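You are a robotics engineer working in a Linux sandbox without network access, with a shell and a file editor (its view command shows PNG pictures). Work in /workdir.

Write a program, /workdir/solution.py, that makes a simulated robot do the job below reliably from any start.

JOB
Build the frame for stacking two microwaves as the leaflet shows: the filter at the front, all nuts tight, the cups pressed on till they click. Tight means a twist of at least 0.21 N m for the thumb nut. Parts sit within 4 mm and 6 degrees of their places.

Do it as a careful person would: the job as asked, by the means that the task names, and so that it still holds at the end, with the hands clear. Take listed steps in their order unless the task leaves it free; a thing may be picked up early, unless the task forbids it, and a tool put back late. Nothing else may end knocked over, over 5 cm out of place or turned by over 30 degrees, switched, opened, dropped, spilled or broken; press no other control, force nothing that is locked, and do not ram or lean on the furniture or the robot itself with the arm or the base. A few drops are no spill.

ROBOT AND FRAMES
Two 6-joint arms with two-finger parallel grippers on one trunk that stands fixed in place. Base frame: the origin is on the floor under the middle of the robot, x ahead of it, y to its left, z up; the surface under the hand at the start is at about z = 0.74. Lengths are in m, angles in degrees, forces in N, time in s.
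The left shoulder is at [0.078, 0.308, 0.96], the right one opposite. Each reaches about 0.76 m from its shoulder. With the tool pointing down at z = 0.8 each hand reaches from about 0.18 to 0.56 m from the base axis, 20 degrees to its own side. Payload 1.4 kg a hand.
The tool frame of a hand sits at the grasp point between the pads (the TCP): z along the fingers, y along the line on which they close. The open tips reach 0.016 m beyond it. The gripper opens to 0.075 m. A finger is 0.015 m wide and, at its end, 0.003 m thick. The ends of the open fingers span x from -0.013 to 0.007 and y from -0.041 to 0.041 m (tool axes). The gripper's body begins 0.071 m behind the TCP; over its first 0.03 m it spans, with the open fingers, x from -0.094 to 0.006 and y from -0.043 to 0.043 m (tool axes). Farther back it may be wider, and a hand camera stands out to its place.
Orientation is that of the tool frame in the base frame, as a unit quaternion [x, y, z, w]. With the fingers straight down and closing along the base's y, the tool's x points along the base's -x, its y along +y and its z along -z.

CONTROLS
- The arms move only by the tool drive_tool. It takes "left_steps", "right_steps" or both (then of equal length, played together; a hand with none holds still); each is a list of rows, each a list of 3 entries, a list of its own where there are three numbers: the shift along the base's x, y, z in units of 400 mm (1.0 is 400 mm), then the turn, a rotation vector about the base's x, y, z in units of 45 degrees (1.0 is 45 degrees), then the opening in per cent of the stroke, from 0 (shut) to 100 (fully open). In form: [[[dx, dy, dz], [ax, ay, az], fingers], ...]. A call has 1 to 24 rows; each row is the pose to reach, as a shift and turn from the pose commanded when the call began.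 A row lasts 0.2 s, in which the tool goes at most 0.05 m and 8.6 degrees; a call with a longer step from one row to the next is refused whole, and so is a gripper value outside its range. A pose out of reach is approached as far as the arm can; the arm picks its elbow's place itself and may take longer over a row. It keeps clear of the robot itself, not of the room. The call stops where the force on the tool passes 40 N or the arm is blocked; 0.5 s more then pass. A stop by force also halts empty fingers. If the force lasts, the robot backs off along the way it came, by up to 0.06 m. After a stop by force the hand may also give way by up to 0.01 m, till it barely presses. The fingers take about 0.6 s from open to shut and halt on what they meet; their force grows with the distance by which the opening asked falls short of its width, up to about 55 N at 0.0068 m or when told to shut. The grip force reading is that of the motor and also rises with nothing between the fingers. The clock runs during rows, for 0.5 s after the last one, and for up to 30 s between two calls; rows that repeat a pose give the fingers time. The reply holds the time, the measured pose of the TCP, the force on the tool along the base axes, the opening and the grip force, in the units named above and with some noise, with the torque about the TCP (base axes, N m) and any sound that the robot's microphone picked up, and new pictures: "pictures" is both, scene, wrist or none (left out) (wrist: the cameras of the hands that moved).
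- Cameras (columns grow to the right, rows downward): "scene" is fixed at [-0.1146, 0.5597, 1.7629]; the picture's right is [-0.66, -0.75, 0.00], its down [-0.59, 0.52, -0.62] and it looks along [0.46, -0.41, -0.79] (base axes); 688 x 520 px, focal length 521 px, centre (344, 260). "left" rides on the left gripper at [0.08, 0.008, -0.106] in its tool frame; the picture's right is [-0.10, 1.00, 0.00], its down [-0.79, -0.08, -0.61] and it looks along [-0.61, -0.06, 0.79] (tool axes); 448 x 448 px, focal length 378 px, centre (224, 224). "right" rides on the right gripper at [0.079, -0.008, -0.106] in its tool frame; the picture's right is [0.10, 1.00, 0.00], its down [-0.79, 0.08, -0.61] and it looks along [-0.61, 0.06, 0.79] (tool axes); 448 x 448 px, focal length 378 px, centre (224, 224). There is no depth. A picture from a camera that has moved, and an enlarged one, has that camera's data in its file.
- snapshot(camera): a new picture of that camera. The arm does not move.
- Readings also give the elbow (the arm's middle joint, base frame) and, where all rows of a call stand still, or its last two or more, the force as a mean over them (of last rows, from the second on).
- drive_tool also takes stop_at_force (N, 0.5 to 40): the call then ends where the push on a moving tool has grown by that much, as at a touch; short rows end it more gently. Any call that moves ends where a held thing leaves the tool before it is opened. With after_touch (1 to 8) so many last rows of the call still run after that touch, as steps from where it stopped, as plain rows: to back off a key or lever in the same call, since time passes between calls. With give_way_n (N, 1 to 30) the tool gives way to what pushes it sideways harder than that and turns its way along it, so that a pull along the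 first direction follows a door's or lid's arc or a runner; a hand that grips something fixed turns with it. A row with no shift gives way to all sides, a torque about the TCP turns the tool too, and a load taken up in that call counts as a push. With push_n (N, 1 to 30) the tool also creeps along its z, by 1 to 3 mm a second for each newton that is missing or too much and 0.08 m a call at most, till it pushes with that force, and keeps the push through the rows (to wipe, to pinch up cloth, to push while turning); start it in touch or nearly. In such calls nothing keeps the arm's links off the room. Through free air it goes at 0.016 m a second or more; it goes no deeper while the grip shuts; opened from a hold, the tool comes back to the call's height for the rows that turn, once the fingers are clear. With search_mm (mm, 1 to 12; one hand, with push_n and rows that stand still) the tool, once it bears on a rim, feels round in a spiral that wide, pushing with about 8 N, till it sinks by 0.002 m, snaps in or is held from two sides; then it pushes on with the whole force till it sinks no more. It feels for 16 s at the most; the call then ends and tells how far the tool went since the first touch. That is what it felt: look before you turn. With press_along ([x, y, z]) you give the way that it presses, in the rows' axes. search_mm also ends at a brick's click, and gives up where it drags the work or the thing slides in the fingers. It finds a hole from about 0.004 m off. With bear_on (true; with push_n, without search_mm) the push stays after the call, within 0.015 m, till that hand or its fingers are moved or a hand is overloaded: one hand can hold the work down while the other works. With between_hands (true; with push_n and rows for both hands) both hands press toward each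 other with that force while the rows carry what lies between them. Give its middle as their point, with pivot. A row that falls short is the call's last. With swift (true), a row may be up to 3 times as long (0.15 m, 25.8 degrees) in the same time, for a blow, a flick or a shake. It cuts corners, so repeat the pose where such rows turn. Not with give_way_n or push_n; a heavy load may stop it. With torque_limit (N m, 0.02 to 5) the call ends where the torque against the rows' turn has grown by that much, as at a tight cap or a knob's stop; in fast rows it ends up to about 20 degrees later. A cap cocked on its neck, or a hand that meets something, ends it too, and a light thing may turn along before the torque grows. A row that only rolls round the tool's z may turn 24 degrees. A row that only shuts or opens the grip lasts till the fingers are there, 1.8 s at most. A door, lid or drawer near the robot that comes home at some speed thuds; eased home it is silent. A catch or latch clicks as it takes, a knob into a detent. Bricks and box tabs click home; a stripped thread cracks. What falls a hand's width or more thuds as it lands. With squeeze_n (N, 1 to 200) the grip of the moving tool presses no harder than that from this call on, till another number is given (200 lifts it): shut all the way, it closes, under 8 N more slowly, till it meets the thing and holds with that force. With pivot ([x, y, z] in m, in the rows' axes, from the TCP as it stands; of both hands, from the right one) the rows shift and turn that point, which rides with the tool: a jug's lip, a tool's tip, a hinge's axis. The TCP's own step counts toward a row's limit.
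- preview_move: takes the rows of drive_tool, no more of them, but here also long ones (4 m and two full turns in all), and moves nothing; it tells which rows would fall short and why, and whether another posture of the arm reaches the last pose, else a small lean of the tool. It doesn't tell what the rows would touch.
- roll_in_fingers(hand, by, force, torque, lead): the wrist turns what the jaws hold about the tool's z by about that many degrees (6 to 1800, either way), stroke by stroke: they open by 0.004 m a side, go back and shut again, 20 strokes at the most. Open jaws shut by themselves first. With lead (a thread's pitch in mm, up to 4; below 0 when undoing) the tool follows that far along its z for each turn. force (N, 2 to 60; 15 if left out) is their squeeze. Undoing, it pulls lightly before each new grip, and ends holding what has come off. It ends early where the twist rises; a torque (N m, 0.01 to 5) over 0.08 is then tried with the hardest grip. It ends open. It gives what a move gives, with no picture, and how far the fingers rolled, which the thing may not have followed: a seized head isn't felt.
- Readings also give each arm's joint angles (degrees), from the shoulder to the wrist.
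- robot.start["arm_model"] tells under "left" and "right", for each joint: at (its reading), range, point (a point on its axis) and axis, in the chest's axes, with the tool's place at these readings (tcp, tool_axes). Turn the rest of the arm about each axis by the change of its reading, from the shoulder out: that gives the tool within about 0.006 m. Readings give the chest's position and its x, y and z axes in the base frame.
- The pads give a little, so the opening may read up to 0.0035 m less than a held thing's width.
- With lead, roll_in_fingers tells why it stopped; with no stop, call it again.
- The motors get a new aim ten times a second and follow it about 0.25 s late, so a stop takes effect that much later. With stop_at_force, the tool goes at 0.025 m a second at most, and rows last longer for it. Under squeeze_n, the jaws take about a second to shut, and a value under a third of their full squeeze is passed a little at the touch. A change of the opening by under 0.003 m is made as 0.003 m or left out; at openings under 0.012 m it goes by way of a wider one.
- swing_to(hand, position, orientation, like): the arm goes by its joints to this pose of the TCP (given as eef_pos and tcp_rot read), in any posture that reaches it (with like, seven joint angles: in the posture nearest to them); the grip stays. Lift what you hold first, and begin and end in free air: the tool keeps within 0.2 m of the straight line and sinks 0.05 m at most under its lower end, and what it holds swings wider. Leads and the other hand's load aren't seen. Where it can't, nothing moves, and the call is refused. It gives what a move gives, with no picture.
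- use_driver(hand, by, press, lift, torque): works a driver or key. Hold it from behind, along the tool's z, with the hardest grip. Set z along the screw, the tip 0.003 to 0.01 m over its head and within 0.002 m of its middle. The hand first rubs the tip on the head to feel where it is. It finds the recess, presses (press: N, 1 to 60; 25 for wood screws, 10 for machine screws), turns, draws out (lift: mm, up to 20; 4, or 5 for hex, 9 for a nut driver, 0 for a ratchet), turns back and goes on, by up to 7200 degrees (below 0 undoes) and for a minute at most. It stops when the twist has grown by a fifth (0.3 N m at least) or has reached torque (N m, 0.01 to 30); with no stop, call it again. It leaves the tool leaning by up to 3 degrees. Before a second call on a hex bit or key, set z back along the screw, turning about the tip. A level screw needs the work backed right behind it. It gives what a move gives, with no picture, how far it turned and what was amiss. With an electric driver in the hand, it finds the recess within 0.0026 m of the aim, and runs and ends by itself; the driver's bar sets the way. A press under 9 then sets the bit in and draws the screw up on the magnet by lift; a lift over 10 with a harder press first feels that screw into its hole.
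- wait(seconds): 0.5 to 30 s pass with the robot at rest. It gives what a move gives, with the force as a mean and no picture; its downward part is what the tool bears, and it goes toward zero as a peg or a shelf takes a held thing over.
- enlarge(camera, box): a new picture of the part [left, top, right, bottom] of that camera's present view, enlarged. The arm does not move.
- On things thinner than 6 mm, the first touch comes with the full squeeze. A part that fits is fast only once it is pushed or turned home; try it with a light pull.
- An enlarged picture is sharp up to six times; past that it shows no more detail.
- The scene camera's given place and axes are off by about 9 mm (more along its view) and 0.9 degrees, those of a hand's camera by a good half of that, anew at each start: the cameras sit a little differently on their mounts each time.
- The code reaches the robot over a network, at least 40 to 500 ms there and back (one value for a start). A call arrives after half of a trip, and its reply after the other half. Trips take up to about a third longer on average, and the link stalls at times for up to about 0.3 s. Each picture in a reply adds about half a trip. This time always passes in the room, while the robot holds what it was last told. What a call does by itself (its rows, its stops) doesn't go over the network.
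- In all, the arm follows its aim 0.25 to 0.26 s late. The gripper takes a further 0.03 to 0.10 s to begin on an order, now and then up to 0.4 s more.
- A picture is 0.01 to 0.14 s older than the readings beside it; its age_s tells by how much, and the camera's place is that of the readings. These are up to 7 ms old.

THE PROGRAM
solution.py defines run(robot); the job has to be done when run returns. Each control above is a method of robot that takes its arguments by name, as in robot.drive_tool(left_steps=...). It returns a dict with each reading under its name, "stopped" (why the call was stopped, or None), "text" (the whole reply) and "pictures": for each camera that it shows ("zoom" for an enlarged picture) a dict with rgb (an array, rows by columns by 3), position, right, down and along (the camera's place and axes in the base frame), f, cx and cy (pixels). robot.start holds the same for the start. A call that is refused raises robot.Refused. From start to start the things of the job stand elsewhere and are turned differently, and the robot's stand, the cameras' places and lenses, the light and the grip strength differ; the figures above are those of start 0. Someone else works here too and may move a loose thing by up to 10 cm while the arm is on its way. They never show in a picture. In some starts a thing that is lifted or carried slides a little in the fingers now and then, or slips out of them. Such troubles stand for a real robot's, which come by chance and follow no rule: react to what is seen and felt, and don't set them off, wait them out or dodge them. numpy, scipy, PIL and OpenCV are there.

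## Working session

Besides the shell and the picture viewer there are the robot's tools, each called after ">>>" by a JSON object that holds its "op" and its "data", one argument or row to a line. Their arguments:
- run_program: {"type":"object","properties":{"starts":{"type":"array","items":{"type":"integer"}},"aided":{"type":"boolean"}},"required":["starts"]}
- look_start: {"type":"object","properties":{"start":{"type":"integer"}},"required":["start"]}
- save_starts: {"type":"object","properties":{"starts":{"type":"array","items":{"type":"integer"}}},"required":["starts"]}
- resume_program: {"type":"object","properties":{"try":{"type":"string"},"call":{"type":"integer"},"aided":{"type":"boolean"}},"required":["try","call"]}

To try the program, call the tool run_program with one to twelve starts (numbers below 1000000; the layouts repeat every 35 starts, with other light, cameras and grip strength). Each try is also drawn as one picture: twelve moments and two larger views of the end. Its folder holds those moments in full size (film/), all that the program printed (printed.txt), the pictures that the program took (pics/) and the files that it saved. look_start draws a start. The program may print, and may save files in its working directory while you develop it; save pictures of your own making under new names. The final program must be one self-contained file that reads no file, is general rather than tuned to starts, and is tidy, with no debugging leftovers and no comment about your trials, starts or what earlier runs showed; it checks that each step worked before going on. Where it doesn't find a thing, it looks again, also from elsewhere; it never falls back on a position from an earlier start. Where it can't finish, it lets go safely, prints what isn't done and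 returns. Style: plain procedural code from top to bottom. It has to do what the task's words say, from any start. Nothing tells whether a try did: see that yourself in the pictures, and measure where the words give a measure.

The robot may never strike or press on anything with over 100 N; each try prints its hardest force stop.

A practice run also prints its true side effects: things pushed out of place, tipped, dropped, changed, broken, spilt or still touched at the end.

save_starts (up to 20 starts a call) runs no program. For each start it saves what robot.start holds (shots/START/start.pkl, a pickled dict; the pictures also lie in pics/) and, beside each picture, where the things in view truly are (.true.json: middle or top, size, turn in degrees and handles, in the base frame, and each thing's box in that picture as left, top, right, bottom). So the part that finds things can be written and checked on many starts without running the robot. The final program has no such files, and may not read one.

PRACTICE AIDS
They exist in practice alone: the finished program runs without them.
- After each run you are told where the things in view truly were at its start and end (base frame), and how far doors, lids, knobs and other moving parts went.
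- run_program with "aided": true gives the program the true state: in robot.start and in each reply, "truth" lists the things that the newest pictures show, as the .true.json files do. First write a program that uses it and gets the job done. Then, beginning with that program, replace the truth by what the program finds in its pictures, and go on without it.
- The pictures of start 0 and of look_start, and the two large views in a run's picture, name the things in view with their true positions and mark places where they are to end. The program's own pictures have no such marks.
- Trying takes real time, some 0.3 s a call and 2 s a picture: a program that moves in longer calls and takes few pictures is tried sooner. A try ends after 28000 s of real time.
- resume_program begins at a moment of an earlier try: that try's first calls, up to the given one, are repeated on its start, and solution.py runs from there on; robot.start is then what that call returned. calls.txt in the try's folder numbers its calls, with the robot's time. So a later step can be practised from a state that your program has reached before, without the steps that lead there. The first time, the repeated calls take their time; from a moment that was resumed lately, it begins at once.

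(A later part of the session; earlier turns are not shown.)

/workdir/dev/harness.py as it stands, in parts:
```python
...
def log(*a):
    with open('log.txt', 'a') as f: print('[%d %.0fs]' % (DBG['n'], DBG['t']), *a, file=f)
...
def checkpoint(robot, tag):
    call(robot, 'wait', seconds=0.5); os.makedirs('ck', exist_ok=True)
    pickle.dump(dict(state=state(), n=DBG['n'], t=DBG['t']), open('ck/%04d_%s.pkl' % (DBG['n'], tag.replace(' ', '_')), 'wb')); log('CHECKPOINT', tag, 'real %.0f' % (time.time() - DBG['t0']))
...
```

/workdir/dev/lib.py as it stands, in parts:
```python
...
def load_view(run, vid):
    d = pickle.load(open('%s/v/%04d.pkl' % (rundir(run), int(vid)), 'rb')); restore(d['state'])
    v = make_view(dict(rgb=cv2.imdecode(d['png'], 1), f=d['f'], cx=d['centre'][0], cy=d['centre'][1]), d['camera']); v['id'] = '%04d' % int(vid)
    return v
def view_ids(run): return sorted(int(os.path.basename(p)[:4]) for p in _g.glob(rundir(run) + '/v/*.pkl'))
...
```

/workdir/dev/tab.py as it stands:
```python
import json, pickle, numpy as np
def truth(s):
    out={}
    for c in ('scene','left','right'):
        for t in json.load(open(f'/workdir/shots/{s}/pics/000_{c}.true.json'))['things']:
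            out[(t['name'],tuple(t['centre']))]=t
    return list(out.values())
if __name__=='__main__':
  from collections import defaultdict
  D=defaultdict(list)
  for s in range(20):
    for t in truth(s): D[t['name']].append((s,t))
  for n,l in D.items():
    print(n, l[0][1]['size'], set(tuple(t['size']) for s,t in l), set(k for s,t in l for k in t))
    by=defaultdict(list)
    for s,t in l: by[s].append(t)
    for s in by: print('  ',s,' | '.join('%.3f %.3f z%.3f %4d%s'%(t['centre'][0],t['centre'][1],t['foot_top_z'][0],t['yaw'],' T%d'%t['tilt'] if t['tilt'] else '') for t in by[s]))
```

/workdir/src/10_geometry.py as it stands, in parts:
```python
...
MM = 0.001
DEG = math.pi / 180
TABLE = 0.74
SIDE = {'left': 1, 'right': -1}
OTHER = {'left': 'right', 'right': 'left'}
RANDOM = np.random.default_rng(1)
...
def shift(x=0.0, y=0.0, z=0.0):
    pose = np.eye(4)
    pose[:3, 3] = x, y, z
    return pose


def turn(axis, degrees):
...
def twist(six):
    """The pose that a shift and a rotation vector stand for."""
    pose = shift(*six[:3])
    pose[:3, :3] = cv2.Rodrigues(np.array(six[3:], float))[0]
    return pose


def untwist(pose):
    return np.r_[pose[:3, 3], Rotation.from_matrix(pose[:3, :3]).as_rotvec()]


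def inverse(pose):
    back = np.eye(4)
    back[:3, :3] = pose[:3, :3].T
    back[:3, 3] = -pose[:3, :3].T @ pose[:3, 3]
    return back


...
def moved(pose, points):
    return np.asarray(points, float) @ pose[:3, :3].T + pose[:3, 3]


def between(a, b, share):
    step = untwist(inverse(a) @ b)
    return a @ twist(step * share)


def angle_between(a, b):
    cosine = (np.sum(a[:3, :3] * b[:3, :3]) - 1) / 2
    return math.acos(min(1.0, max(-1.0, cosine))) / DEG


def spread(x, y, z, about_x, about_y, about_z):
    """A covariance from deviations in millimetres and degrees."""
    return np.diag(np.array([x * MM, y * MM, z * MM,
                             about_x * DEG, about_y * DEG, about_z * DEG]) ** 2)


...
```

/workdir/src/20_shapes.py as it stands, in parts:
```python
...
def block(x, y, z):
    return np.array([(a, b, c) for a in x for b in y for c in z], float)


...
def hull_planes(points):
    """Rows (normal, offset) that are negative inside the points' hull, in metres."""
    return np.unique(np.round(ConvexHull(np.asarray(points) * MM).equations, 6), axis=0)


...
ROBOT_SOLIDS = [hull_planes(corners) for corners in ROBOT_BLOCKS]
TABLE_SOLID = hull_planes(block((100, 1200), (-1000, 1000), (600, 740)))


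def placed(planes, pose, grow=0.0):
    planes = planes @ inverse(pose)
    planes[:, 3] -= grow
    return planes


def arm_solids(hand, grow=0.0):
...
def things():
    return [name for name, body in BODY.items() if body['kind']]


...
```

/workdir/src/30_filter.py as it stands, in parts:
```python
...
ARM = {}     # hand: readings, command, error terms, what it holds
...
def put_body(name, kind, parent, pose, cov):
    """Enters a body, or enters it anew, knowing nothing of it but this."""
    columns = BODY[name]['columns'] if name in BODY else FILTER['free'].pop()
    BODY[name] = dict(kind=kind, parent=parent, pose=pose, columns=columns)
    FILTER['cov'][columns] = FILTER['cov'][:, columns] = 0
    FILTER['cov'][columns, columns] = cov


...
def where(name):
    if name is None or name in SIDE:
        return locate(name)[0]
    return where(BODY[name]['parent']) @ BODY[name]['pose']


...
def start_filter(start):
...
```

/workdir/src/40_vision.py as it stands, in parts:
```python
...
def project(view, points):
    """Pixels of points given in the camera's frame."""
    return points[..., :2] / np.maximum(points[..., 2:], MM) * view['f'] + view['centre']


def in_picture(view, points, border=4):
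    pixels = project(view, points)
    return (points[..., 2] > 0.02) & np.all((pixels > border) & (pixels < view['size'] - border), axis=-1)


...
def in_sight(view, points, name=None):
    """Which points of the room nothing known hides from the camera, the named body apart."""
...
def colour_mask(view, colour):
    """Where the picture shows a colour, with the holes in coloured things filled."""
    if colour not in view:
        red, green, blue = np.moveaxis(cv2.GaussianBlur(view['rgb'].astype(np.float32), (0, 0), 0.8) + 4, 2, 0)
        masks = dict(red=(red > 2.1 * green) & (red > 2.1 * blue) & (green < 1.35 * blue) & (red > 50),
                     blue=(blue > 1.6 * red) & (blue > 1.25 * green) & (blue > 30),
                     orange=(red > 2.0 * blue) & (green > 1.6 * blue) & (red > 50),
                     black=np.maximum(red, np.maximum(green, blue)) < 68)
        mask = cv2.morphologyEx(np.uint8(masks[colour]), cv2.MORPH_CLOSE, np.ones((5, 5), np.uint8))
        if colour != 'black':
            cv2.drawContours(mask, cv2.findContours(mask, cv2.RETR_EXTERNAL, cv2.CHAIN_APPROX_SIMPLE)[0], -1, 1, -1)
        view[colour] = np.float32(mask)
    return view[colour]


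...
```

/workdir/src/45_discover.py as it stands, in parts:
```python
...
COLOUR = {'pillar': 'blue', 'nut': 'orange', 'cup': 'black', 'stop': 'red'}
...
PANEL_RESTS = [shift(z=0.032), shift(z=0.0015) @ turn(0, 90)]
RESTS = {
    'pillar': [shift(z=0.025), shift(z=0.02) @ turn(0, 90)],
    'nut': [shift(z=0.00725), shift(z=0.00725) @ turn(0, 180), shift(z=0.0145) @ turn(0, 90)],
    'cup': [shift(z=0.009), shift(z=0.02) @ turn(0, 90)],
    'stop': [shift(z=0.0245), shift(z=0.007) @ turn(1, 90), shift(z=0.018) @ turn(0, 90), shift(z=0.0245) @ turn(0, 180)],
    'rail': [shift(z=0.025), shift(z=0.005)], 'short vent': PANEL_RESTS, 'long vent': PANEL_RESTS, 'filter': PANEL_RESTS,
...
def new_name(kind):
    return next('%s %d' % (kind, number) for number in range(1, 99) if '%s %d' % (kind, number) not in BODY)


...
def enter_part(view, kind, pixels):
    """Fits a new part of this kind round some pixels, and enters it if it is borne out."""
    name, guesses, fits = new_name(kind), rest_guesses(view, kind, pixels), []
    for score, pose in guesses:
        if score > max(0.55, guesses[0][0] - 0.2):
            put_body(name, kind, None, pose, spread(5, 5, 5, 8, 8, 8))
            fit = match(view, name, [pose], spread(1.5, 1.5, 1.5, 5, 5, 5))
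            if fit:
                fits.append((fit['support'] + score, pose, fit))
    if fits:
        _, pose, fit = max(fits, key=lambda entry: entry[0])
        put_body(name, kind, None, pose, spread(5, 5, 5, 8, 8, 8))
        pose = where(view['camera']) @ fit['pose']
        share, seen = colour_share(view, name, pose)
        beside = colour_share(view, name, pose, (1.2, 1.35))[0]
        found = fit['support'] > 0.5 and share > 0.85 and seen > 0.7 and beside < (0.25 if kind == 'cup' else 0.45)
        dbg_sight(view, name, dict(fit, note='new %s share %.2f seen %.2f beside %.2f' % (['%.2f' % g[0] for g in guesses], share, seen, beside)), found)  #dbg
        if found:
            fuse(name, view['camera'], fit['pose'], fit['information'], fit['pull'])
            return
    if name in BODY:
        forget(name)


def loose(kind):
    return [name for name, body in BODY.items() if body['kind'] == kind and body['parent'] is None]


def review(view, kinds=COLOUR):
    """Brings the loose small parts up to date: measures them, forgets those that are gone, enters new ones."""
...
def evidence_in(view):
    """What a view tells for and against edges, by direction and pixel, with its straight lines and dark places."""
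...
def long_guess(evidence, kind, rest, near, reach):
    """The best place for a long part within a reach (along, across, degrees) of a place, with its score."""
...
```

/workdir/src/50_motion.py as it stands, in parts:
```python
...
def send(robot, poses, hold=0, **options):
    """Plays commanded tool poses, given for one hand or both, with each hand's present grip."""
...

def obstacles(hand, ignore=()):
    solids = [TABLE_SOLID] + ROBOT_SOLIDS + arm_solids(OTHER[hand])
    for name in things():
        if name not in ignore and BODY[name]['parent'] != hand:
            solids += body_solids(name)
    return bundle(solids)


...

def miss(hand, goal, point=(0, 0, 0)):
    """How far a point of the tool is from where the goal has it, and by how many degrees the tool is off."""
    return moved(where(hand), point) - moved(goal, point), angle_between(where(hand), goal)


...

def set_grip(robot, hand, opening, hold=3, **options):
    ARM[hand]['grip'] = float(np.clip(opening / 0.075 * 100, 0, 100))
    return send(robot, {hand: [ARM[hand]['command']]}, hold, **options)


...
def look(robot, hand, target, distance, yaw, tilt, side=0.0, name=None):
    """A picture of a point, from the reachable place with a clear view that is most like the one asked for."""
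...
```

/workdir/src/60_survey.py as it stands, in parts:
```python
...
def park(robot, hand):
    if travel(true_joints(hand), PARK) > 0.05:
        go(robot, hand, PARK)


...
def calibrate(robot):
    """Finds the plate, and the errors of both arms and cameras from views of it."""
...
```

View /workdir/m.png

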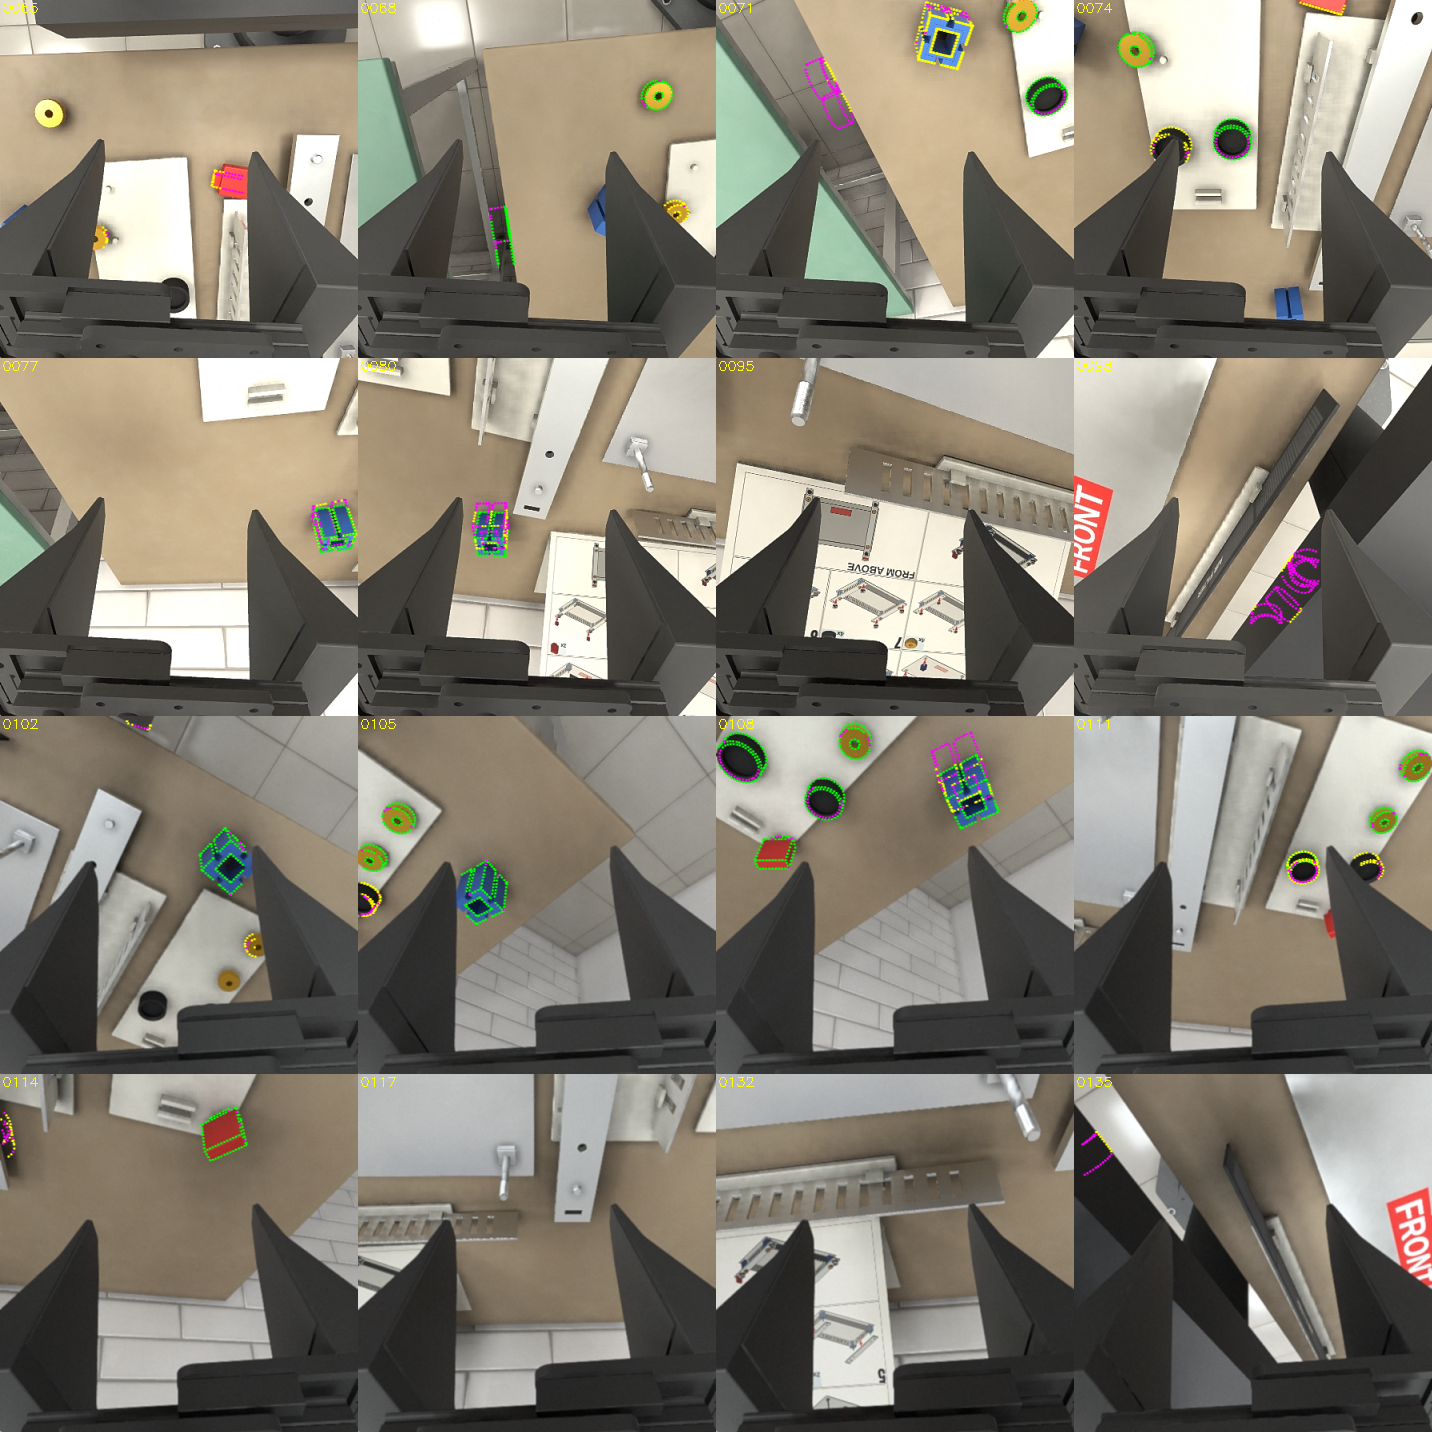

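```bash
cd /workdir; cat > dev/t17.py <<'E'
exec(open('/workdir/dev/lib.py').read())
from collections import defaultdict
D=defaultdict(list)
for s in (0,1,3,5,6,8,11,15,16,19):
    run='016_start%s'%s; T=start_truth(s)
    ids=view_ids(run)[-24:]
    for i in ids:
        v=load_view(run,i); p=[t for t in T if t['name']=='stacking plate'][0]; G=where('plate')@inverse(shift(*p['centre'][:2],TABLE)@turn(2,(p['yaw']+45)%90-45))
        for t in T+[dict(name='table',centre=(p['centre'][0]+dx,p['centre'][1]+dy,0.74),tilt=0,yaw=0) for dx,dy in ((0.28,0.4),(0.28,-0.4),(-0.19,0.2),(-0.19,-0.2))]:
            off={'corner pillar':(0.015,0.015,0.025),'thumb nut':(0.009,0,0.007),'rear stop':(0,0,0.005),'foot cup':(0,0,0.005),'table':(0,0,0)}.get(t['name'])
            if off is None or t['tilt']>5: continue
            for k in range(4):
                X=moved(G@shift(*t['centre'])@turn(2,t['yaw']+90*k),[off]); c=moved(inverse(where(v['camera'])),X)
                if in_picture(v,c,20)[0] and c[0,2]<0.45 and in_sight(v,X)[0]:
                    u=project(v,c)[0].astype(int); D[t['name']].append(cv2.GaussianBlur(v['rgb'],(0,0),0.8)[u[1],u[0]].astype(float)+4)
for n,l in D.items():
    a=np.array(l); print(n,len(a))
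    for tag,x in (('r/b',a[:,0]/a[:,2]),('g/b',a[:,1]/a[:,2]),('r/g',a[:,0]/a[:,1]),('max',a.max(1))): print('  ',tag,np.percentile(x,[1,5,10,25,50,75,90,95,99]).round(2))
    k=np.argsort(-a.sum(1))[:len(a)//8:len(a)//40]; print('   bright',a[k].astype(int).tolist())
v=load_view('016_start3',65); print(v['rgb'][135,55],v['rgb'][225,292]); v=load_view('016_start3',71); print(v['rgb'][70,300],v['rgb'][60,262])
E
python3 dev/t17.py
```

```text
corner pillar 269
   r/b [0.32 0.34 0.35 0.38 0.41 0.45 0.56 0.65 0.85]
   g/b [0.55 0.57 0.58 0.59 0.61 0.63 0.69 0.75 0.84]
   r/g [0.58 0.59 0.6  0.64 0.67 0.71 0.82 0.86 1.02]
   max [ 94.72 104.   113.8  134.   152.   174.   190.2  203.   237.32]
   bright [[143, 172, 224], [127, 149, 194], [76, 127, 222], [112, 130, 168], [80, 122, 200], [86, 121, 190]]
rear stop 144
   r/b [2.96 3.11 3.36 3.55 4.07 4.77 5.08 5.42 6.12]
   g/b [1.02 1.08 1.08 1.11 1.14 1.24 1.28 1.31 1.36]
   r/g [2.71 2.98 3.03 3.13 3.45 3.99 4.19 4.33 4.78]
   max [102.   105.3  116.   133.   150.5  170.25 181.   197.75 206.  ]
   bright [[200, 61, 54], [200, 61, 54], [206, 54, 47], [185, 61, 60], [181, 57, 53], [181, 57, 53]]
table 312
   r/b [0.56 1.18 1.27 1.33 1.4  1.45 1.53 1.55 3.49]
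   g/b [0.71 1.09 1.14 1.16 1.2  1.23 1.27 1.27 1.3 ]
   r/g [0.79 1.06 1.09 1.13 1.17 1.19 1.21 1.22 3.29]
   max [ 63.22  72.1   77.6  100.   117.5  138.   157.8  165.35 214.13]
   bright [[199, 176, 142], [188, 167, 137], [167, 147, 125], [158, 141, 120], [155, 129, 104], [147, 128, 112]]
thumb nut 163
   r/b [2.37 3.02 3.14 3.69 4.08 4.51 4.92 5.36 6.14]
   g/b [1.79 2.31 2.48 2.83 3.04 3.25 3.5  3.75 4.12]
   r/g [1.22 1.24 1.25 1.3  1.35 1.39 1.42 1.43 1.5 ]
   max [ 70.62  88.   100.   118.5  134.   153.5  179.6  188.7  205.9 ]
   bright [[193, 187, 169], [195, 160, 63], [183, 147, 52], [181, 145, 51], [184, 137, 45]]
foot cup 148
   r/b [0.9  0.9  0.91 1.   1.04 1.12 1.15 1.18 1.19]
   g/b [0.93 0.94 0.94 1.   1.   1.05 1.08 1.09 1.1 ]
   r/g [0.93 0.95 0.96 1.   1.03 1.06 1.08 1.1  1.15]
   max [19.   23.05 27.   29.   34.   41.   48.   51.95 55.  ]
   bright [[55, 51, 48], [55, 51, 48], [48, 50, 53], [50, 47, 44], [43, 45, 48], [43, 45, 48]]
[255 255 169] [254  86  77]
[ 96 152 239] [ 92 151 241]
```

```bash
cd /workdir; cat dev/e6.py; cat runs/017_start0/log.txt | tail -12 | cut -c1-260
```

```text
def run(robot):
    start_filter(robot.start)
    for h in SIDE: synchronise(robot, h)
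    hand = 'left'; arm = ARM[hand]; rng = np.random.default_rng(0)
    def show(G): o, a = miss(hand, G); return '%.1f %.1f %.1f|%.2f' % (*(o / MM), a)
    for p, yaw, tilt in (((0.3, 0.23, 0.9), 0, 0), ((0.58, 0.23, 0.9), 0, 30), ((0.45, 0.05, 0.9), -80, 10)):
        G = shift(*p) @ pointing(yaw, tilt); go(robot, hand, solve(hand, shift(z=0.03) @ G)); glide(robot, hand, G, 0.004)
        log('POSE', p, show(G)); C = arm['command'].copy(); out = []
        for i in range(4):
            send(robot, {hand: [shift(z=d * MM) @ C for d in (10, 15, 15, 12, 9, 6, 4, 2, 0)]}, 1); out.append(show(G))
        log('same', '  '.join(out))
        for k in range(2):
            G = shift(*rng.normal(size=3) * MM) @ G; out = []
            for i in range(5):
                C = shift(*(-miss(hand, G)[0] * 0.8)) @ C
                send(robot, {hand: [shift(z=d * MM) @ C for d in (10, 15, 15, 12, 9, 6, 4, 2, 0)]}, 1); out.append(show(G))
            for dz in (4, 12):
                send(robot, {hand: [shift(z=-(dz - 2) * MM) @ C, shift(z=-dz * MM) @ C]}, 1); out.append('dn ' + show(shift(z=-dz * MM) @ G))
            log('ilc ', '  '.join(out)); send(robot, {hand: [shift(z=d * MM) @ C for d in (10, 15, 15, 12, 9, 6, 4, 2, 0)]}, 1)
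        for k in range(2):
            G = shift(*rng.normal(size=3) * MM) @ G; out = []
            for i in range(7):
                C = shift(*(-miss(hand, G)[0] * (1, 1, 0))) @ C
                send(robot, {hand: [C]}, 1); out.append(show(G))
            for dz in (4, 12):
                send(robot, {hand: [shift(z=-(dz - 2) * MM) @ C, shift(z=-dz * MM) @ C]}, 1); out.append('dn ' + show(shift(z=-dz * MM) @ G))
            log('int ', '  '.join(out)); send(robot, {hand: [shift(z=d * MM) @ C for d in (10, 15, 15, 12, 9, 6, 4, 2, 0)]}, 1)
        for k in range(2):
            G = shift(*rng.normal(size=3) * MM) @ G; out = []
            for i in range(6):
                arm['command'] = commands(hand, [solve(hand, G)], 1)[-1]; arm['synced'] = False; synchronise(robot, hand); out.append(show(G))
                short = np.clip(solve(hand, G) - solve(hand, where(hand)), -0.5, 0.5)
                arm['lag'] += short * np.abs(arm['way']) * (0.35 + 0.15 * np.outer((-1, 1), arm['way']))
            log('swing', '  '.join(out))
        arm['lag'] = FRICTION.copy()
[87 146s] int  -1.0 -0.6 0.9|0.43  -0.9 -0.1 0.4|0.55  1.4 -0.4 0.0|0.41  1.4 -0.7 0.1|0.41  -0.9 -0.3 -3.3|0.91  -0.8 0.1 -3.4|0.91  -0.9 0.4 -3.5|0.91  dn 0.8 0.2 0.7|0.44  dn 1.6 -0.2 3.6|0.19
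[97 158s] int  -0.6 0.2 -4.5|1.01  -0.6 0.6 -4.7|1.01  -0.6 0.6 -4.6|1.01  -0.0 -0.1 -3.8|0.91  0.1 -0.2 -3.7|0.91  0.2 -0.2 -3.4|0.91  0.4 -0.1 -3.5|0.77  dn 2.0 0.1 0.9|0.44  dn 2.0 0.1 2.5|0.30
[104 165s] swing -1.2 -0.3 -5.6|0.79  -0.6 1.3 -2.9|0.50  -2.6 -0.3 -1.7|0.52  2.0 0.1 1.1|0.65  -0.1 -0.7 0.9|0.42  0.6 -0.1 1.3|0.21
[110 170s] swing 0.2 -0.5 -0.7|0.09  -0.4 -0.1 -0.2|0.11  -0.1 1.0 -0.9|0.34  1.0 0.9 1.4|0.21  0.7 -0.2 -0.2|0.18  -0.3 -0.7 1.0|0.16
[112 176s] POSE (0.45, 0.05, 0.9) -0.3 0.4 -3.3|0.33
[116 186s] same -0.2 1.1 -3.0|0.33  -0.1 0.6 -2.2|0.38  0.2 0.9 -1.6|0.33  -0.8 1.3 -1.7|0.43
[123 201s] ilc  2.0 0.1 3.0|0.62  -0.2 1.4 -3.7|0.38  0.6 0.7 1.6|0.38  0.7 0.5 0.4|0.38  0.4 0.1 0.5|0.29  dn -0.7 0.4 -1.9|0.30  dn 0.2 0.1 -0.4|0.27
[131 219s] ilc  0.3 -0.1 4.1|0.73  0.6 -0.5 2.5|0.73  -1.7 1.0 -4.9|0.27  1.2 -0.8 5.6|1.01  -0.4 0.2 -3.3|0.52  dn -0.3 0.0 -3.2|0.52  dn -0.4 0.2 -3.4|0.52
[141 231s] int  -1.3 -0.9 -2.2|0.67  -1.0 -0.4 -2.2|0.65  -0.8 -0.2 -2.2|0.65  -0.7 -0.2 -2.2|0.65  0.5 -1.4 -0.5|0.98  1.0 -1.1 -0.4|0.98  -1.5 0.6 -5.1|0.42  dn -0.1 1.6 -3.6|0.49  dn 0.1 1.3 -3.4|0.49
[151 243s] int  0.1 0.1 -5.6|0.49  0.1 0.2 -5.6|0.49  0.1 -0.2 -5.7|0.49  0.1 -0.2 -5.8|0.49  -0.4 0.7 -6.4|0.42  -0.4 0.8 -6.6|0.42  -0.5 0.5 -6.5|0.42  dn 1.3 -0.5 -3.6|0.78  dn 1.3 -0.8 -2.7|0.78
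[158 250s] swing -0.3 0.9 0.4|0.26  -0.3 0.1 0.9|0.32  -0.4 -0.4 0.1|0.31  1.9 -2.3 -0.1|0.28  0.5 -0.5 -2.9|0.25  -2.7 2.6 -2.6|1.21
[164 255s] swing 0.2 1.2 -0.8|0.18  0.1 -0.9 3.6|0.35  0.8 0.2 -2.8|0.17  0.5 -0.2 2.0|0.22  -0.0 -0.3 -0.7|0.13  0.5 0.8 -0.8|0.45
```

```bash
cd /workdir; python3 - <<'E'
s=open('src/40_vision.py').read()
s=s.replace("""blue=(blue > 1.6 * red) & (blue > 1.25 * green) & (blue > 30),
                     orange=(red > 2.0 * blue) & (green > 1.6 * blue) & (red > 50),""","""blue=(blue > 1.45 * red) & (blue > 1.2 * green) & (blue > 24),
                     orange=(red > 0.97 * green) & (green > 1.44 * blue) & (red > 50),""")
open('src/40_vision.py','w').write(s)
s=open('src/45_discover.py').read()
s=s.replace("if score > max(0.55, guesses[0][0] - 0.2):","if score > max(0.8 if kind == 'cup' else 0.55, guesses[0][0] - 0.2):")
s=s.replace("found = fit['support'] > 0.5 and share > 0.85 and seen > 0.7 and beside < (0.25 if kind == 'cup' else 0.45)","found = fit['support'] > 0.6 and share > 0.8 and seen > 0.7 and beside < (0.25 if kind == 'cup' else 0.45)")
open('src/45_discover.py','w').write(s)

s=open('src/20_shapes.py').read()
s=s.replace("""TABLE_SOLID = hull_planes(block((100, 1200), (-1000, 1000), (600, 740)))
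""","""TABLE_SOLID = hull_planes(block((100, 1200), (-1000, 1000), (600, 740)))
LEAFLET_SOLID = hull_planes(np.vstack([block((290, 500), (-330, 330), (0,)), block((400, 500), (-330, 330), (320,))]))
""")
open('src/20_shapes.py','w').write(s)

s=open('src/50_motion.py').read()
s=s.replace('''def obstacles(hand, ignore=()):
    solids = [TABLE_SOLID] + ROBOT_SOLIDS + arm_solids(OTHER[hand])
''','''def obstacles(hand, ignore=(), floor=0.04):
    """What the hand must keep clear of; the floor stands for all that may lie on the table unseen."""
    solids = [placed(TABLE_SOLID, shift(z=floor)), placed(LEAFLET_SOLID, where('plate'))]
    solids += ROBOT_SOLIDS + arm_solids(OTHER[hand])
''')
a=s.index('def miss('); b=s.index('def set_grip')
s=s[:a]+'''def miss(hand, goal, points):
    """How far some points of the tool are from where the goal has them."""
    return moved(where(hand), points) - moved(goal, points)


def nudge(robot, hand, steps, hold=1, **options):
    """Moves the command by some shifts, each counted from where it is now."""
    return send(robot, {hand: [shift(*step) @ ARM[hand]['command'] for step in steps]}, hold, **options)


def hover(robot, hand, goal, points, near, tries=6):
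    """Brings some points of the tool over their goals, coming down anew each time so that friction acts alike."""
    arm = ARM[hand]
    centre = moved(goal, np.mean(points, axis=0))
    for _ in range(tries):
        off = miss(hand, goal, points)
        dbg_hover(hand, goal, off)  #dbg
        if np.linalg.norm(off * (1, 1, 0.3), axis=1).max() < near and angle_between(where(hand), goal) < 1.5:
            return True
        error = untwist(shift(*-centre) @ where(hand) @ inverse(goal) @ shift(*centre))
        gain = 0.9 if np.abs(off).max() > 5 * MM else np.array([0.65, 0.65, 0.45, 0.5, 0.5, 0.5])
        aim = shift(*centre) @ twist(-gain * error) @ shift(*-centre) @ arm['command']
        heights = (10, 15, 15, 12, 9, 6, 4, 2, 0)
        send(robot, {hand: [between(arm['command'], shift(z=0.005) @ aim, 0.5)] + [shift(z=z * MM) @ aim for z in heights]}, 1)
    return False


def relax(robot, hand):
    """Takes the push out of an arm that touches something."""
    arm = ARM[hand]
    send(robot, {hand: [between(arm['command'], arm['read'], share) for share in (0.33, 0.67, 1)]}, 1)


'''+s[b:]
open('src/50_motion.py','w').write(s)
E
cat >> src/60_survey.py <<'E'


# ---------------------------------------------------------------- looking over the table

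# Point beside the plate, yaw and tilt of the left hand's views of its side of the table.
TABLE_VIEWS = [((-0.2, 0.38), 25, -20), ((-0.2, 0.62), 40, -20), ((0.02, 0.62), 30, -20), ((0.0, 0.4), 80, 0),
               ((0.22, 0.52), 15, -10), ((0.22, 0.28), 0, -10), ((0.22, 0.1), -15, 0), ((-0.22, 0.1), -100, -10)]
# Where to begin the search for a long part: its place beside the plate, and the reach of the search.
LONG_PARTS = {'rail': (shift(0, 0.32), (0.22, 0.08, 25)), 'short vent': (shift(0, 0.075), (0.08, 0.02, 6)),
              'long vent': (shift(0.23) @ turn(2, 90), (0.2, 0.08, 25)),
              'filter': (shift(-0.22) @ turn(2, 90), (0.2, 0.08, 25))}


def views_of_table(robot, hand, scatter=0.0):
    """Pictures of one side of the table, one after the other, from places that scatter by so much."""
    s = SIDE[hand]
    park(robot, OTHER[hand])
    for (x, y), yaw, tilt in TABLE_VIEWS:
        dx, dy, more_yaw = RANDOM.normal(0, (1, 1, 400)) * scatter
        view = look(robot, hand, moved(where('plate'), (x + dx, s * y + dy, 0)), 0.42, s * yaw + more_yaw, tilt)
        if view:
            review(view)
            yield view


def enter_long(evidence, kind, near, reach, rests):
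    """Enters the long part of this kind that the evidence shows near a place; gives its name or None."""
    near = shift(near[0, 3], near[1, 3], TABLE) @ turn(2, math.atan2(near[1, 0], near[0, 0]) / DEG)
    score, pose = max((long_guess(evidence, kind, rest, near, reach) for rest in rests), key=lambda guess: guess[0])
    dbg_log('long', kind, score, None if pose is None else pose[:3, 3])  #dbg
    if score < 0.08:
        return None
    name = new_name(kind)
    put_body(name, kind, None, pose, spread(6, 3, 3, 2, 0.7, 1))
    return name


def survey(robot):
    """Finds the parts that lie round the plate."""
    evidence = [evidence_in(view) for hand in ('right', 'left') for view in views_of_table(robot, hand)]
    for s in (1, -1):
        place, reach = LONG_PARTS['rail']
        rail = enter_long(evidence, 'rail', where('plate') @ shift(y=s * place[1, 3]), reach, RESTS['rail'][:1])
        if rail:
            place, reach = LONG_PARTS['short vent']
            enter_long(evidence, 'short vent', where(rail) @ shift(y=s * place[1, 3]), reach, PANEL_RESTS[:1])
    for kind in ('long vent', 'filter'):
        place, reach = LONG_PARTS[kind]
        enter_long(evidence, kind, where('plate') @ place, reach, PANEL_RESTS[:1])


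E
python3 - <<'E'
s=open('/workdir/src/60_survey.py').read().replace("% hand)\n\n\n\n\n# ---","% hand)\n\n\n# ---")
open('/workdir/src/60_survey.py','w').write(s)
E
cat >> dev/harness.py <<'E'
def dbg_log(*a): log(*a)
def dbg_hover(hand, goal, off): log('   hover', (off / MM).round(1).tolist(), '%.2f' % angle_between(where(hand), goal))
def dbg_parts():
    log('PARTS', [len(loose(k)) for k in COLOUR], '; '.join('%s %s T%.0f' % (n, (where(n)[:3, 3] / MM).round().astype(int).tolist(), math.degrees(math.acos(min(1, where(n)[2, 2])))) for n in sorted(things())))
E
cat > dev/e11.py <<'E'
def run(robot):
    start_filter(robot.start)
    calibrate(robot); checkpoint(robot, 'calibrated')
    survey(robot); dbg_parts(); checkpoint(robot, 'surveyed')
E
python3 dev/build.py e11
```

```text
1404 lines
```

>>> {"op": "run_program", "data": {
  "starts": [0,2,3,4,7,15]
}}

```text
start 0: the program ran to its end; ended at 149 s after 109 calls; force stops 0; side effects: none; picture: runs/022_start0/film.png
truly, at the start (base frame, m): stacking plate middle [0.495, 0.01, 0.781], turned -89.0 degrees; air filter middle [0.263, 0.022, 0.772], turned -94.0 degrees; short vent panel middle [0.488, 0.4, 0.772], turned 0.0 degrees; top rail middle [0.497, 0.325, 0.768], turned -90.0 degrees; rear stop middle [0.444, 0.512, 0.772], turned -13.0 degrees; corner pillar middle [0.485, 0.642, 0.765], turned 26.0 degrees; corner pillar middle [0.642, 0.497, 0.765], turned -77.0 degrees; long vent panel middle [0.706, -0.015, 0.772], turned -93.0 degrees; short vent panel middle [0.506, -0.382, 0.772], turned -2.0 degrees; top rail middle [0.518, -0.307, 0.768], turned -92.0 degrees; rear stop middle [0.259, -0.616, 0.764], turned -58.0 degrees; corner pillar middle [0.284, -0.382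, 0.765], turned 95.0 degrees; corner pillar middle [0.461, -0.655, 0.765], turned 165.0 degrees; thumb nut middle [0.318, 0.565, 0.755], turned -48.0 degrees; foot cup middle [0.502, 0.556, 0.757], turned -90.0 degrees; thumb nut middle [0.394, 0.549, 0.755], turned 10.0 degrees
truly, at the end (base frame, m): stacking plate middle [0.495, 0.01, 0.781], turned -89.0 degrees; air filter middle [0.263, 0.022, 0.772], turned -94.0 degrees; short vent panel middle [0.488, 0.4, 0.772], turned 0.0 degrees; top rail middle [0.497, 0.325, 0.768], turned -90.0 degrees; rear stop middle [0.444, 0.512, 0.772], turned -13.0 degrees; corner pillar middle [0.485, 0.642, 0.765], turned 26.0 degrees; corner pillar middle [0.642, 0.497, 0.765], turned -77.0 degrees; long vent panel middle [0.706, -0.015, 0.772], turned -93.0 degrees; short vent panel middle [0.506, -0.382, 0.772], turned -2.0 degrees; top rail middle [0.518, -0.307, 0.768], turned -92.0 degrees; rear stop middle [0.259, -0.616, 0.764], turned -58.0 degrees; corner pillar middle [0.284, -0.382, 0.765], turned 95.0 degrees; corner pillar middle [0.461, -0.655, 0.765], turned 165.0 degrees; thumb nut middle [0.318, 0.565, 0.755], turned -48.0 degrees; foot cup middle [0.502, 0.556, 0.757], turned -90.0 degrees; thumb nut middle [0.394, 0.549, 0.755], turned 10.0 degrees

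start 2: the program ran to its end; ended at 148 s after 109 calls; force stops 0; side effects: none; picture: runs/022_start2/film.png
truly, at the start (base frame, m): stacking plate middle [0.449, -0.008, 0.781], turned -90.0 degrees; air filter middle [0.212, -0.106, 0.772], turned -91.0 degrees; short vent panel middle [0.395, 0.383, 0.772], turned 3.0 degrees; top rail middle [0.408, 0.308, 0.768], turned -87.0 degrees; rear stop middle [0.695, 0.276, 0.764], turned -124.0 degrees; corner pillar middle [0.24, 0.462, 0.765], turned -68.0 degrees; corner pillar middle [0.35, 0.683, 0.765], turned -157.0 degrees; long vent panel middle [0.666, 0.004, 0.772], turned -80.0 degrees; short vent panel middle [0.487, -0.41, 0.772], turned -2.0 degrees; top rail middle [0.498, -0.335, 0.768], turned -92.0 degrees; rear stop middle [0.597, -0.553, 0.764], turned -91.0 degrees; corner pillar middle [0.275, -0.642, 0.765], turned -1.0 degrees; corner pillar middle [0.686, -0.455, 0.765], turned 177.0 degrees; thumb nut middle [0.362, 0.559, 0.755], turned -99.0 degrees; foot cup middle [0.501, 0.544, 0.757], turned -92.0 degrees; thumb nut middle [0.411, 0.545, 0.755], turned -92.0 degrees
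truly, at the end (base frame, m): stacking plate middle [0.449, -0.008, 0.781], turned -90.0 degrees; air filter middle [0.212, -0.106, 0.772], turned -91.0 degrees; short vent panel middle [0.395, 0.383, 0.772], turned 3.0 degrees; top rail middle [0.408, 0.308, 0.768], turned -87.0 degrees; rear stop middle [0.695, 0.276, 0.764], turned -124.0 degrees; corner pillar middle [0.24, 0.462, 0.765], turned -68.0 degrees; corner pillar middle [0.35, 0.683, 0.765], turned -157.0 degrees; long vent panel middle [0.666, 0.004, 0.772], turned -80.0 degrees; short vent panel middle [0.487, -0.41, 0.772], turned -2.0 degrees; top rail middle [0.498, -0.335, 0.768], turned -92.0 degrees; rear stop middle [0.597, -0.553, 0.764], turned -91.0 degrees; corner pillar middle [0.275, -0.642, 0.765], turned -1.0 degrees; corner pillar middle [0.686, -0.455, 0.765], turned 177.0 degrees; thumb nut middle [0.362, 0.559, 0.755], turned -99.0 degrees; foot cup middle [0.501, 0.544, 0.757], turned -92.0 degrees; thumb nut middle [0.411, 0.545, 0.755], turned -92.0 degrees

start 3: the program ran to its end; ended at 157 s after 112 calls; force stops 0; side effects: none; picture: runs/022_start3/film.png
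truly, at the start (base frame, m): stacking plate middle [0.45, 0.118, 0.781], turned -91.0 degrees; air filter middle [0.217, 0.097, 0.772], turned -94.0 degrees; short vent panel middle [0.438, 0.503, 0.772], turned -1.0 degrees; top rail middle [0.446, 0.427, 0.768], turned -91.0 degrees; rear stop middle [0.534, 0.652, 0.772], turned -46.0 degrees; corner pillar middle [0.232, 0.554, 0.765], turned -104.0 degrees; corner pillar middle [0.33, 0.759, 0.765], turned -15.0 degrees; long vent panel middle [0.67, 0.14, 0.772], turned -89.0 degrees; short vent panel middle [0.465, -0.281, 0.772], turned -3.0 degrees; top rail middle [0.477, -0.206, 0.768], turned -93.0 degrees; rear stop middle [0.313, -0.279, 0.747], turned 168.0 degrees; corner pillar middle [0.359, -0.519, 0.765], turned 147.0 degrees; corner pillar middle [0.748, -0.264, 0.765], turned 10.0 degrees; thumb nut middle [0.31, 0.645, 0.755], turned -91.0 degrees; foot cup middle [0.446, 0.658, 0.757], turned -127.0 degrees; thumb nut middle [0.375, 0.644, 0.755], turned -91.0 degrees
truly, at the end (base frame, m): stacking plate middle [0.45, 0.118, 0.781], turned -91.0 degrees; air filter middle [0.217, 0.097, 0.772], turned -94.0 degrees; short vent panel middle [0.438, 0.503, 0.772], turned -1.0 degrees; top rail middle [0.446, 0.427, 0.768], turned -91.0 degrees; rear stop middle [0.534, 0.652, 0.772], turned -46.0 degrees; corner pillar middle [0.232, 0.554, 0.765], turned -104.0 degrees; corner pillar middle [0.33, 0.759, 0.765], turned -15.0 degrees; long vent panel middle [0.67, 0.14, 0.772], turned -89.0 degrees; short vent panel middle [0.465, -0.281, 0.772], turned -3.0 degrees; top rail middle [0.477, -0.206, 0.768], turned -93.0 degrees; corner pillar middle [0.359, -0.519, 0.765], turned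 147.0 degrees; corner pillar middle [0.748, -0.264, 0.765], turned 10.0 degrees; thumb nut middle [0.31, 0.645, 0.755], turned -91.0 degrees; foot cup middle [0.446, 0.658, 0.757], turned -127.0 degrees; thumb nut middle [0.375, 0.644, 0.755], turned -91.0 degrees; foot cup middle [0.464, 0.575, 0.757], turned -91.0 degrees

start 4: the program ran to its end; ended at 148 s after 109 calls; force stops 0; side effects: none; picture: runs/022_start4/film.png
truly, at the start (base frame, m): stacking plate middle [0.425, -0.01, 0.781], turned -89.0 degrees; air filter middle [0.223, -0.045, 0.772], turned -92.0 degrees; short vent panel middle [0.442, 0.386, 0.772], turned -2.0 degrees; top rail middle [0.448, 0.31, 0.768], turned -92.0 degrees; rear stop middle [0.585, 0.562, 0.764], turned 7.0 degrees; corner pillar middle [0.613, 0.462, 0.765], turned 73.0 degrees; corner pillar middle [0.354, 0.623, 0.765], turned -34.0 degrees; long vent panel middle [0.67, -0.067, 0.772], turned -85.0 degrees; short vent panel middle [0.33, -0.41, 0.772], turned -2.0 degrees; top rail middle [0.341, -0.336, 0.768], turned -92.0 degrees; rear stop middle [0.626, -0.424, 0.764], turned 81.0 degrees; corner pillar middle [0.652, -0.507, 0.765], turned 153.0 degrees; corner pillar middle [0.625, -0.607, 0.765], turned 95.0 degrees; thumb nut middle [0.238, 0.51, 0.747], turned 91.0 degrees; foot cup middle [0.453, 0.54, 0.757], turned -90.0 degrees; thumb nut middle [0.349, 0.544, 0.756], turned -27.0 degrees
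truly, at the end (base frame, m): stacking plate middle [0.425, -0.01, 0.781], turned -89.0 degrees; air filter middle [0.223, -0.045, 0.772], turned -92.0 degrees; short vent panel middle [0.442, 0.386, 0.772], turned -2.0 degrees; top rail middle [0.448, 0.31, 0.768], turned -92.0 degrees; rear stop middle [0.585, 0.562, 0.764], turned 7.0 degrees; corner pillar middle [0.613, 0.462, 0.765], turned 73.0 degrees; long vent panel middle [0.67, -0.067, 0.772], turned -85.0 degrees; short vent panel middle [0.33, -0.41, 0.772], turned -2.0 degrees; top rail middle [0.341, -0.336, 0.768], turned -92.0 degrees; rear stop middle [0.626, -0.424, 0.764], turned 81.0 degrees; corner pillar middle [0.652, -0.507, 0.765], turned 153.0 degrees; corner pillar middle [0.625, -0.607, 0.765], turned 95.0 degrees; foot cup middle [0.453, 0.54, 0.757], turned -90.0 degrees; foot cup middle [0.453, 0.47, 0.757], turned -90.0 degrees; thumb nut middle [0.282, -0.555, 0.755], turned 136.0 degrees; foot cup middle [0.471, -0.483, 0.757], turned -162.0 degrees

start 7: the program ran to its end; ended at 164 s after 109 calls; force stops 0; side effects: none; picture: runs/022_start7/film.png
truly, at the start (base frame, m): stacking plate middle [0.394, 0.052, 0.781], turned -87.0 degrees; air filter middle [0.185, 0.109, 0.772], turned -89.0 degrees; short vent panel middle [0.372, 0.461, 0.772], turned 1.0 degrees; top rail middle [0.382, 0.386, 0.768], turned -89.0 degrees; rear stop middle [0.29, 0.685, 0.764], turned -68.0 degrees; corner pillar middle [0.157, 0.506, 0.765], turned 172.0 degrees; corner pillar middle [0.447, 0.686, 0.765], turned -119.0 degrees; long vent panel middle [0.639, 0.078, 0.772], turned -93.0 degrees; short vent panel middle [0.379, -0.342, 0.772], turned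 -1.0 degrees; top rail middle [0.388, -0.267, 0.768], turned -91.0 degrees; rear stop middle [0.656, -0.177, 0.764], turned 142.0 degrees; corner pillar middle [0.47, -0.564, 0.765], turned 6.0 degrees; corner pillar middle [0.329, -0.602, 0.765], turned 80.0 degrees; thumb nut middle [0.229, 0.603, 0.755], turned -152.0 degrees; foot cup middle [0.403, 0.59, 0.757], turned -90.0 degrees; thumb nut middle [0.313, 0.587, 0.755], turned -90.0 degrees
truly, at the end (base frame, m): stacking plate middle [0.394, 0.052, 0.781], turned -87.0 degrees; air filter middle [0.185, 0.109, 0.772], turned -89.0 degrees; short vent panel middle [0.372, 0.461, 0.772], turned 1.0 degrees; top rail middle [0.382, 0.386, 0.768], turned -89.0 degrees; rear stop middle [0.29, 0.685, 0.764], turned -68.0 degrees; corner pillar middle [0.157, 0.506, 0.765], turned 172.0 degrees; corner pillar middle [0.447, 0.686, 0.765], turned -119.0 degrees; long vent panel middle [0.639, 0.078, 0.772], turned -93.0 degrees; short vent panel middle [0.379, -0.342, 0.772], turned -1.0 degrees; top rail middle [0.388, -0.267, 0.768], turned -91.0 degrees; rear stop middle [0.656, -0.177, 0.764], turned 142.0 degrees; corner pillar middle [0.47, -0.564, 0.765], turned 6.0 degrees; corner pillar middle [0.329, -0.602, 0.765], turned 80.0 degrees; thumb nut middle [0.229, 0.603, 0.755], turned -152.0 degrees; foot cup middle [0.403, 0.59, 0.757], turned -90.0 degrees; thumb nut middle [0.313, 0.587, 0.755], turned -90.0 degrees

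start 15: the program ran to its end; ended at 148 s after 109 calls; force stops 0; side effects: none; picture: runs/022_start15/film.png
truly, at the start (base frame, m): stacking plate middle [0.429, -0.091, 0.781], turned -92.0 degrees; air filter middle [0.208, -0.093, 0.772], turned -92.0 degrees; short vent panel middle [0.438, 0.3, 0.772], turned 0.0 degrees; top rail middle [0.447, 0.225, 0.768], turned -90.0 degrees; rear stop middle [0.581, 0.377, 0.772], turned 141.0 degrees; corner pillar middle [0.613, 0.463, 0.77], turned 42.0 degrees; corner pillar middle [0.211, 0.329, 0.765], turned 93.0 degrees; long vent panel middle [0.668, -0.094, 0.772], turned -97.0 degrees; short vent panel middle [0.412, -0.488, 0.772], turned -2.0 degrees; top rail middle [0.423, -0.413, 0.768], turned -92.0 degrees; rear stop middle [0.596, -0.556, 0.758], turned -3.0 degrees; corner pillar middle [0.455, -0.728, 0.765], turned -148.0 degrees; corner pillar middle [0.611, -0.483, 0.765], turned 171.0 degrees; thumb nut middle [0.304, 0.453, 0.751], turned 93.0 degrees; foot cup middle [0.512, 0.479, 0.757], turned -13.0 degrees; thumb nut middle [0.424, 0.457, 0.756], turned 1.0 degrees
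truly, at the end (base frame, m): stacking plate middle [0.429, -0.091, 0.781], turned -92.0 degrees; air filter middle [0.208, -0.093, 0.772], turned -92.0 degrees; short vent panel middle [0.438, 0.3, 0.772], turned 0.0 degrees; top rail middle [0.447, 0.225, 0.768], turned -90.0 degrees; rear stop middle [0.581, 0.377, 0.772], turned 141.0 degrees; corner pillar middle [0.613, 0.463, 0.77], turned 42.0 degrees; corner pillar middle [0.211, 0.329, 0.765], turned 93.0 degrees; long vent panel middle [0.668, -0.094, 0.772], turned -97.0 degrees; short vent panel middle [0.412, -0.488, 0.772], turned -2.0 degrees; top rail middle [0.423, -0.413, 0.768], turned -92.0 degrees; rear stop middle [0.596, -0.556, 0.758], turned -3.0 degrees; corner pillar middle [0.455, -0.728, 0.765], turned -148.0 degrees; corner pillar middle [0.611, -0.483, 0.765], turned 171.0 degrees; thumb nut middle [0.304, 0.453, 0.751], turned 93.0 degrees; foot cup middle [0.512, 0.479, 0.757], turned -13.0 degrees; thumb nut middle [0.424, 0.457, 0.756], turned 1.0 degrees
```

```bash
cd /workdir; for d in runs/022_*; do echo $d; grep -E "long|PARTS|CHECKPOINT surv" $d/log.txt | grep -v "see" | sed 's/\[1[0-9]* [0-9]*s\] //; s/long //' | awk '/PARTS/{print substr($0,1,19); next} {printf "%s | ", substr($0,1,60)}' | sed -E 's/([0-9]\.[0-9]{3})[0-9]+/\1/g'; echo; done
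```

```text
runs/022_start0
rail 0.728 [0.473 0.327 0.764] | short vent 0.375 [0.48   0.401 0.771] | rail 0.801 [ 0.495 -0.306  0.765] | short vent 0.306 [ 0.498 -0.382  0.77  ] | long vent 0.287 [ 0.698 -0.013   0.770] | filter 0.650 [0.253  0.023 0.772] | PARTS [4, 4, 4, 2] 
CHECKPOINT surveyed real 135 | 
runs/022_start15
rail 0.674 [0.432 0.234 0.764 ] | short vent 0.327 [0.439 0.310 0.768] | rail 0.799 [ 0.419 -0.405  0.763] | short vent 0.291 [ 0.424 -0.479  0.770] | long vent 0.280 [ 0.672 -0.082  0.771] | filter 0.541 [ 0.213 -0.088   0.772 ] | PARTS [4, 3, 4, 2] 
CHECKPOINT surveyed real 136 | 
runs/022_start2
rail 0.703 [0.409 0.304 0.763] | short vent 0.342 [0.410 0.379 0.768] | rail 0.773 [ 0.499 -0.339  0.763] | short vent 0.261 [ 0.501 -0.414  0.771] | long vent 0.309 [ 0.682 -0.001   0.771] | filter 0.543 [ 0.226  -0.107  0.768] | PARTS [4, 4, 4, 2] 
CHECKPOINT surveyed real 133 | 
runs/022_start3
rail 0.692 [0.446 0.430 0.763] | short vent 0.407 [0.452 0.504 0.770] | rail 0.820 [ 0.473 -0.205  0.765] | short vent 0.266 [ 0.475 -0.279  0.772] | long vent 0.361 [0.682 0.141 0.770] | filter 0.238 [0.173 0.145 0.773] | PARTS [4, 4, 4, 3] 
CHECKPOINT surveyed real 138 | 
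runs/022_start4
rail 0.864 [0.429 0.307 0.764] | short vent 0.376 [0.436 0.382 0.772] | rail 0.602 [ 0.317 -0.339   0.764] | short vent 0.263 [ 0.320 -0.412  0.773] | long vent 0.258 [ 0.660 -0.073  0.772] | filter 0.721 [ 0.214 -0.046  0.770] | PARTS [4, 5, 4, 2] 
CHECKPOINT surveyed real 133 | 
runs/022_start7
rail 0.859 [0.366 0.387 0.764] | short vent 0.368 [0.371  0.463 0.770] | rail 0.871 [ 0.376  -0.267  0.765 ] | short vent 0.338 [ 0.381 -0.343  0.77  ] | long vent 0.265 [0.642 0.080 0.771] | filter 0.466 [0.184 0.110 0.772] | PARTS [4, 3, 4, 2] 
CHECKPOINT surveyed real 148 | 
```

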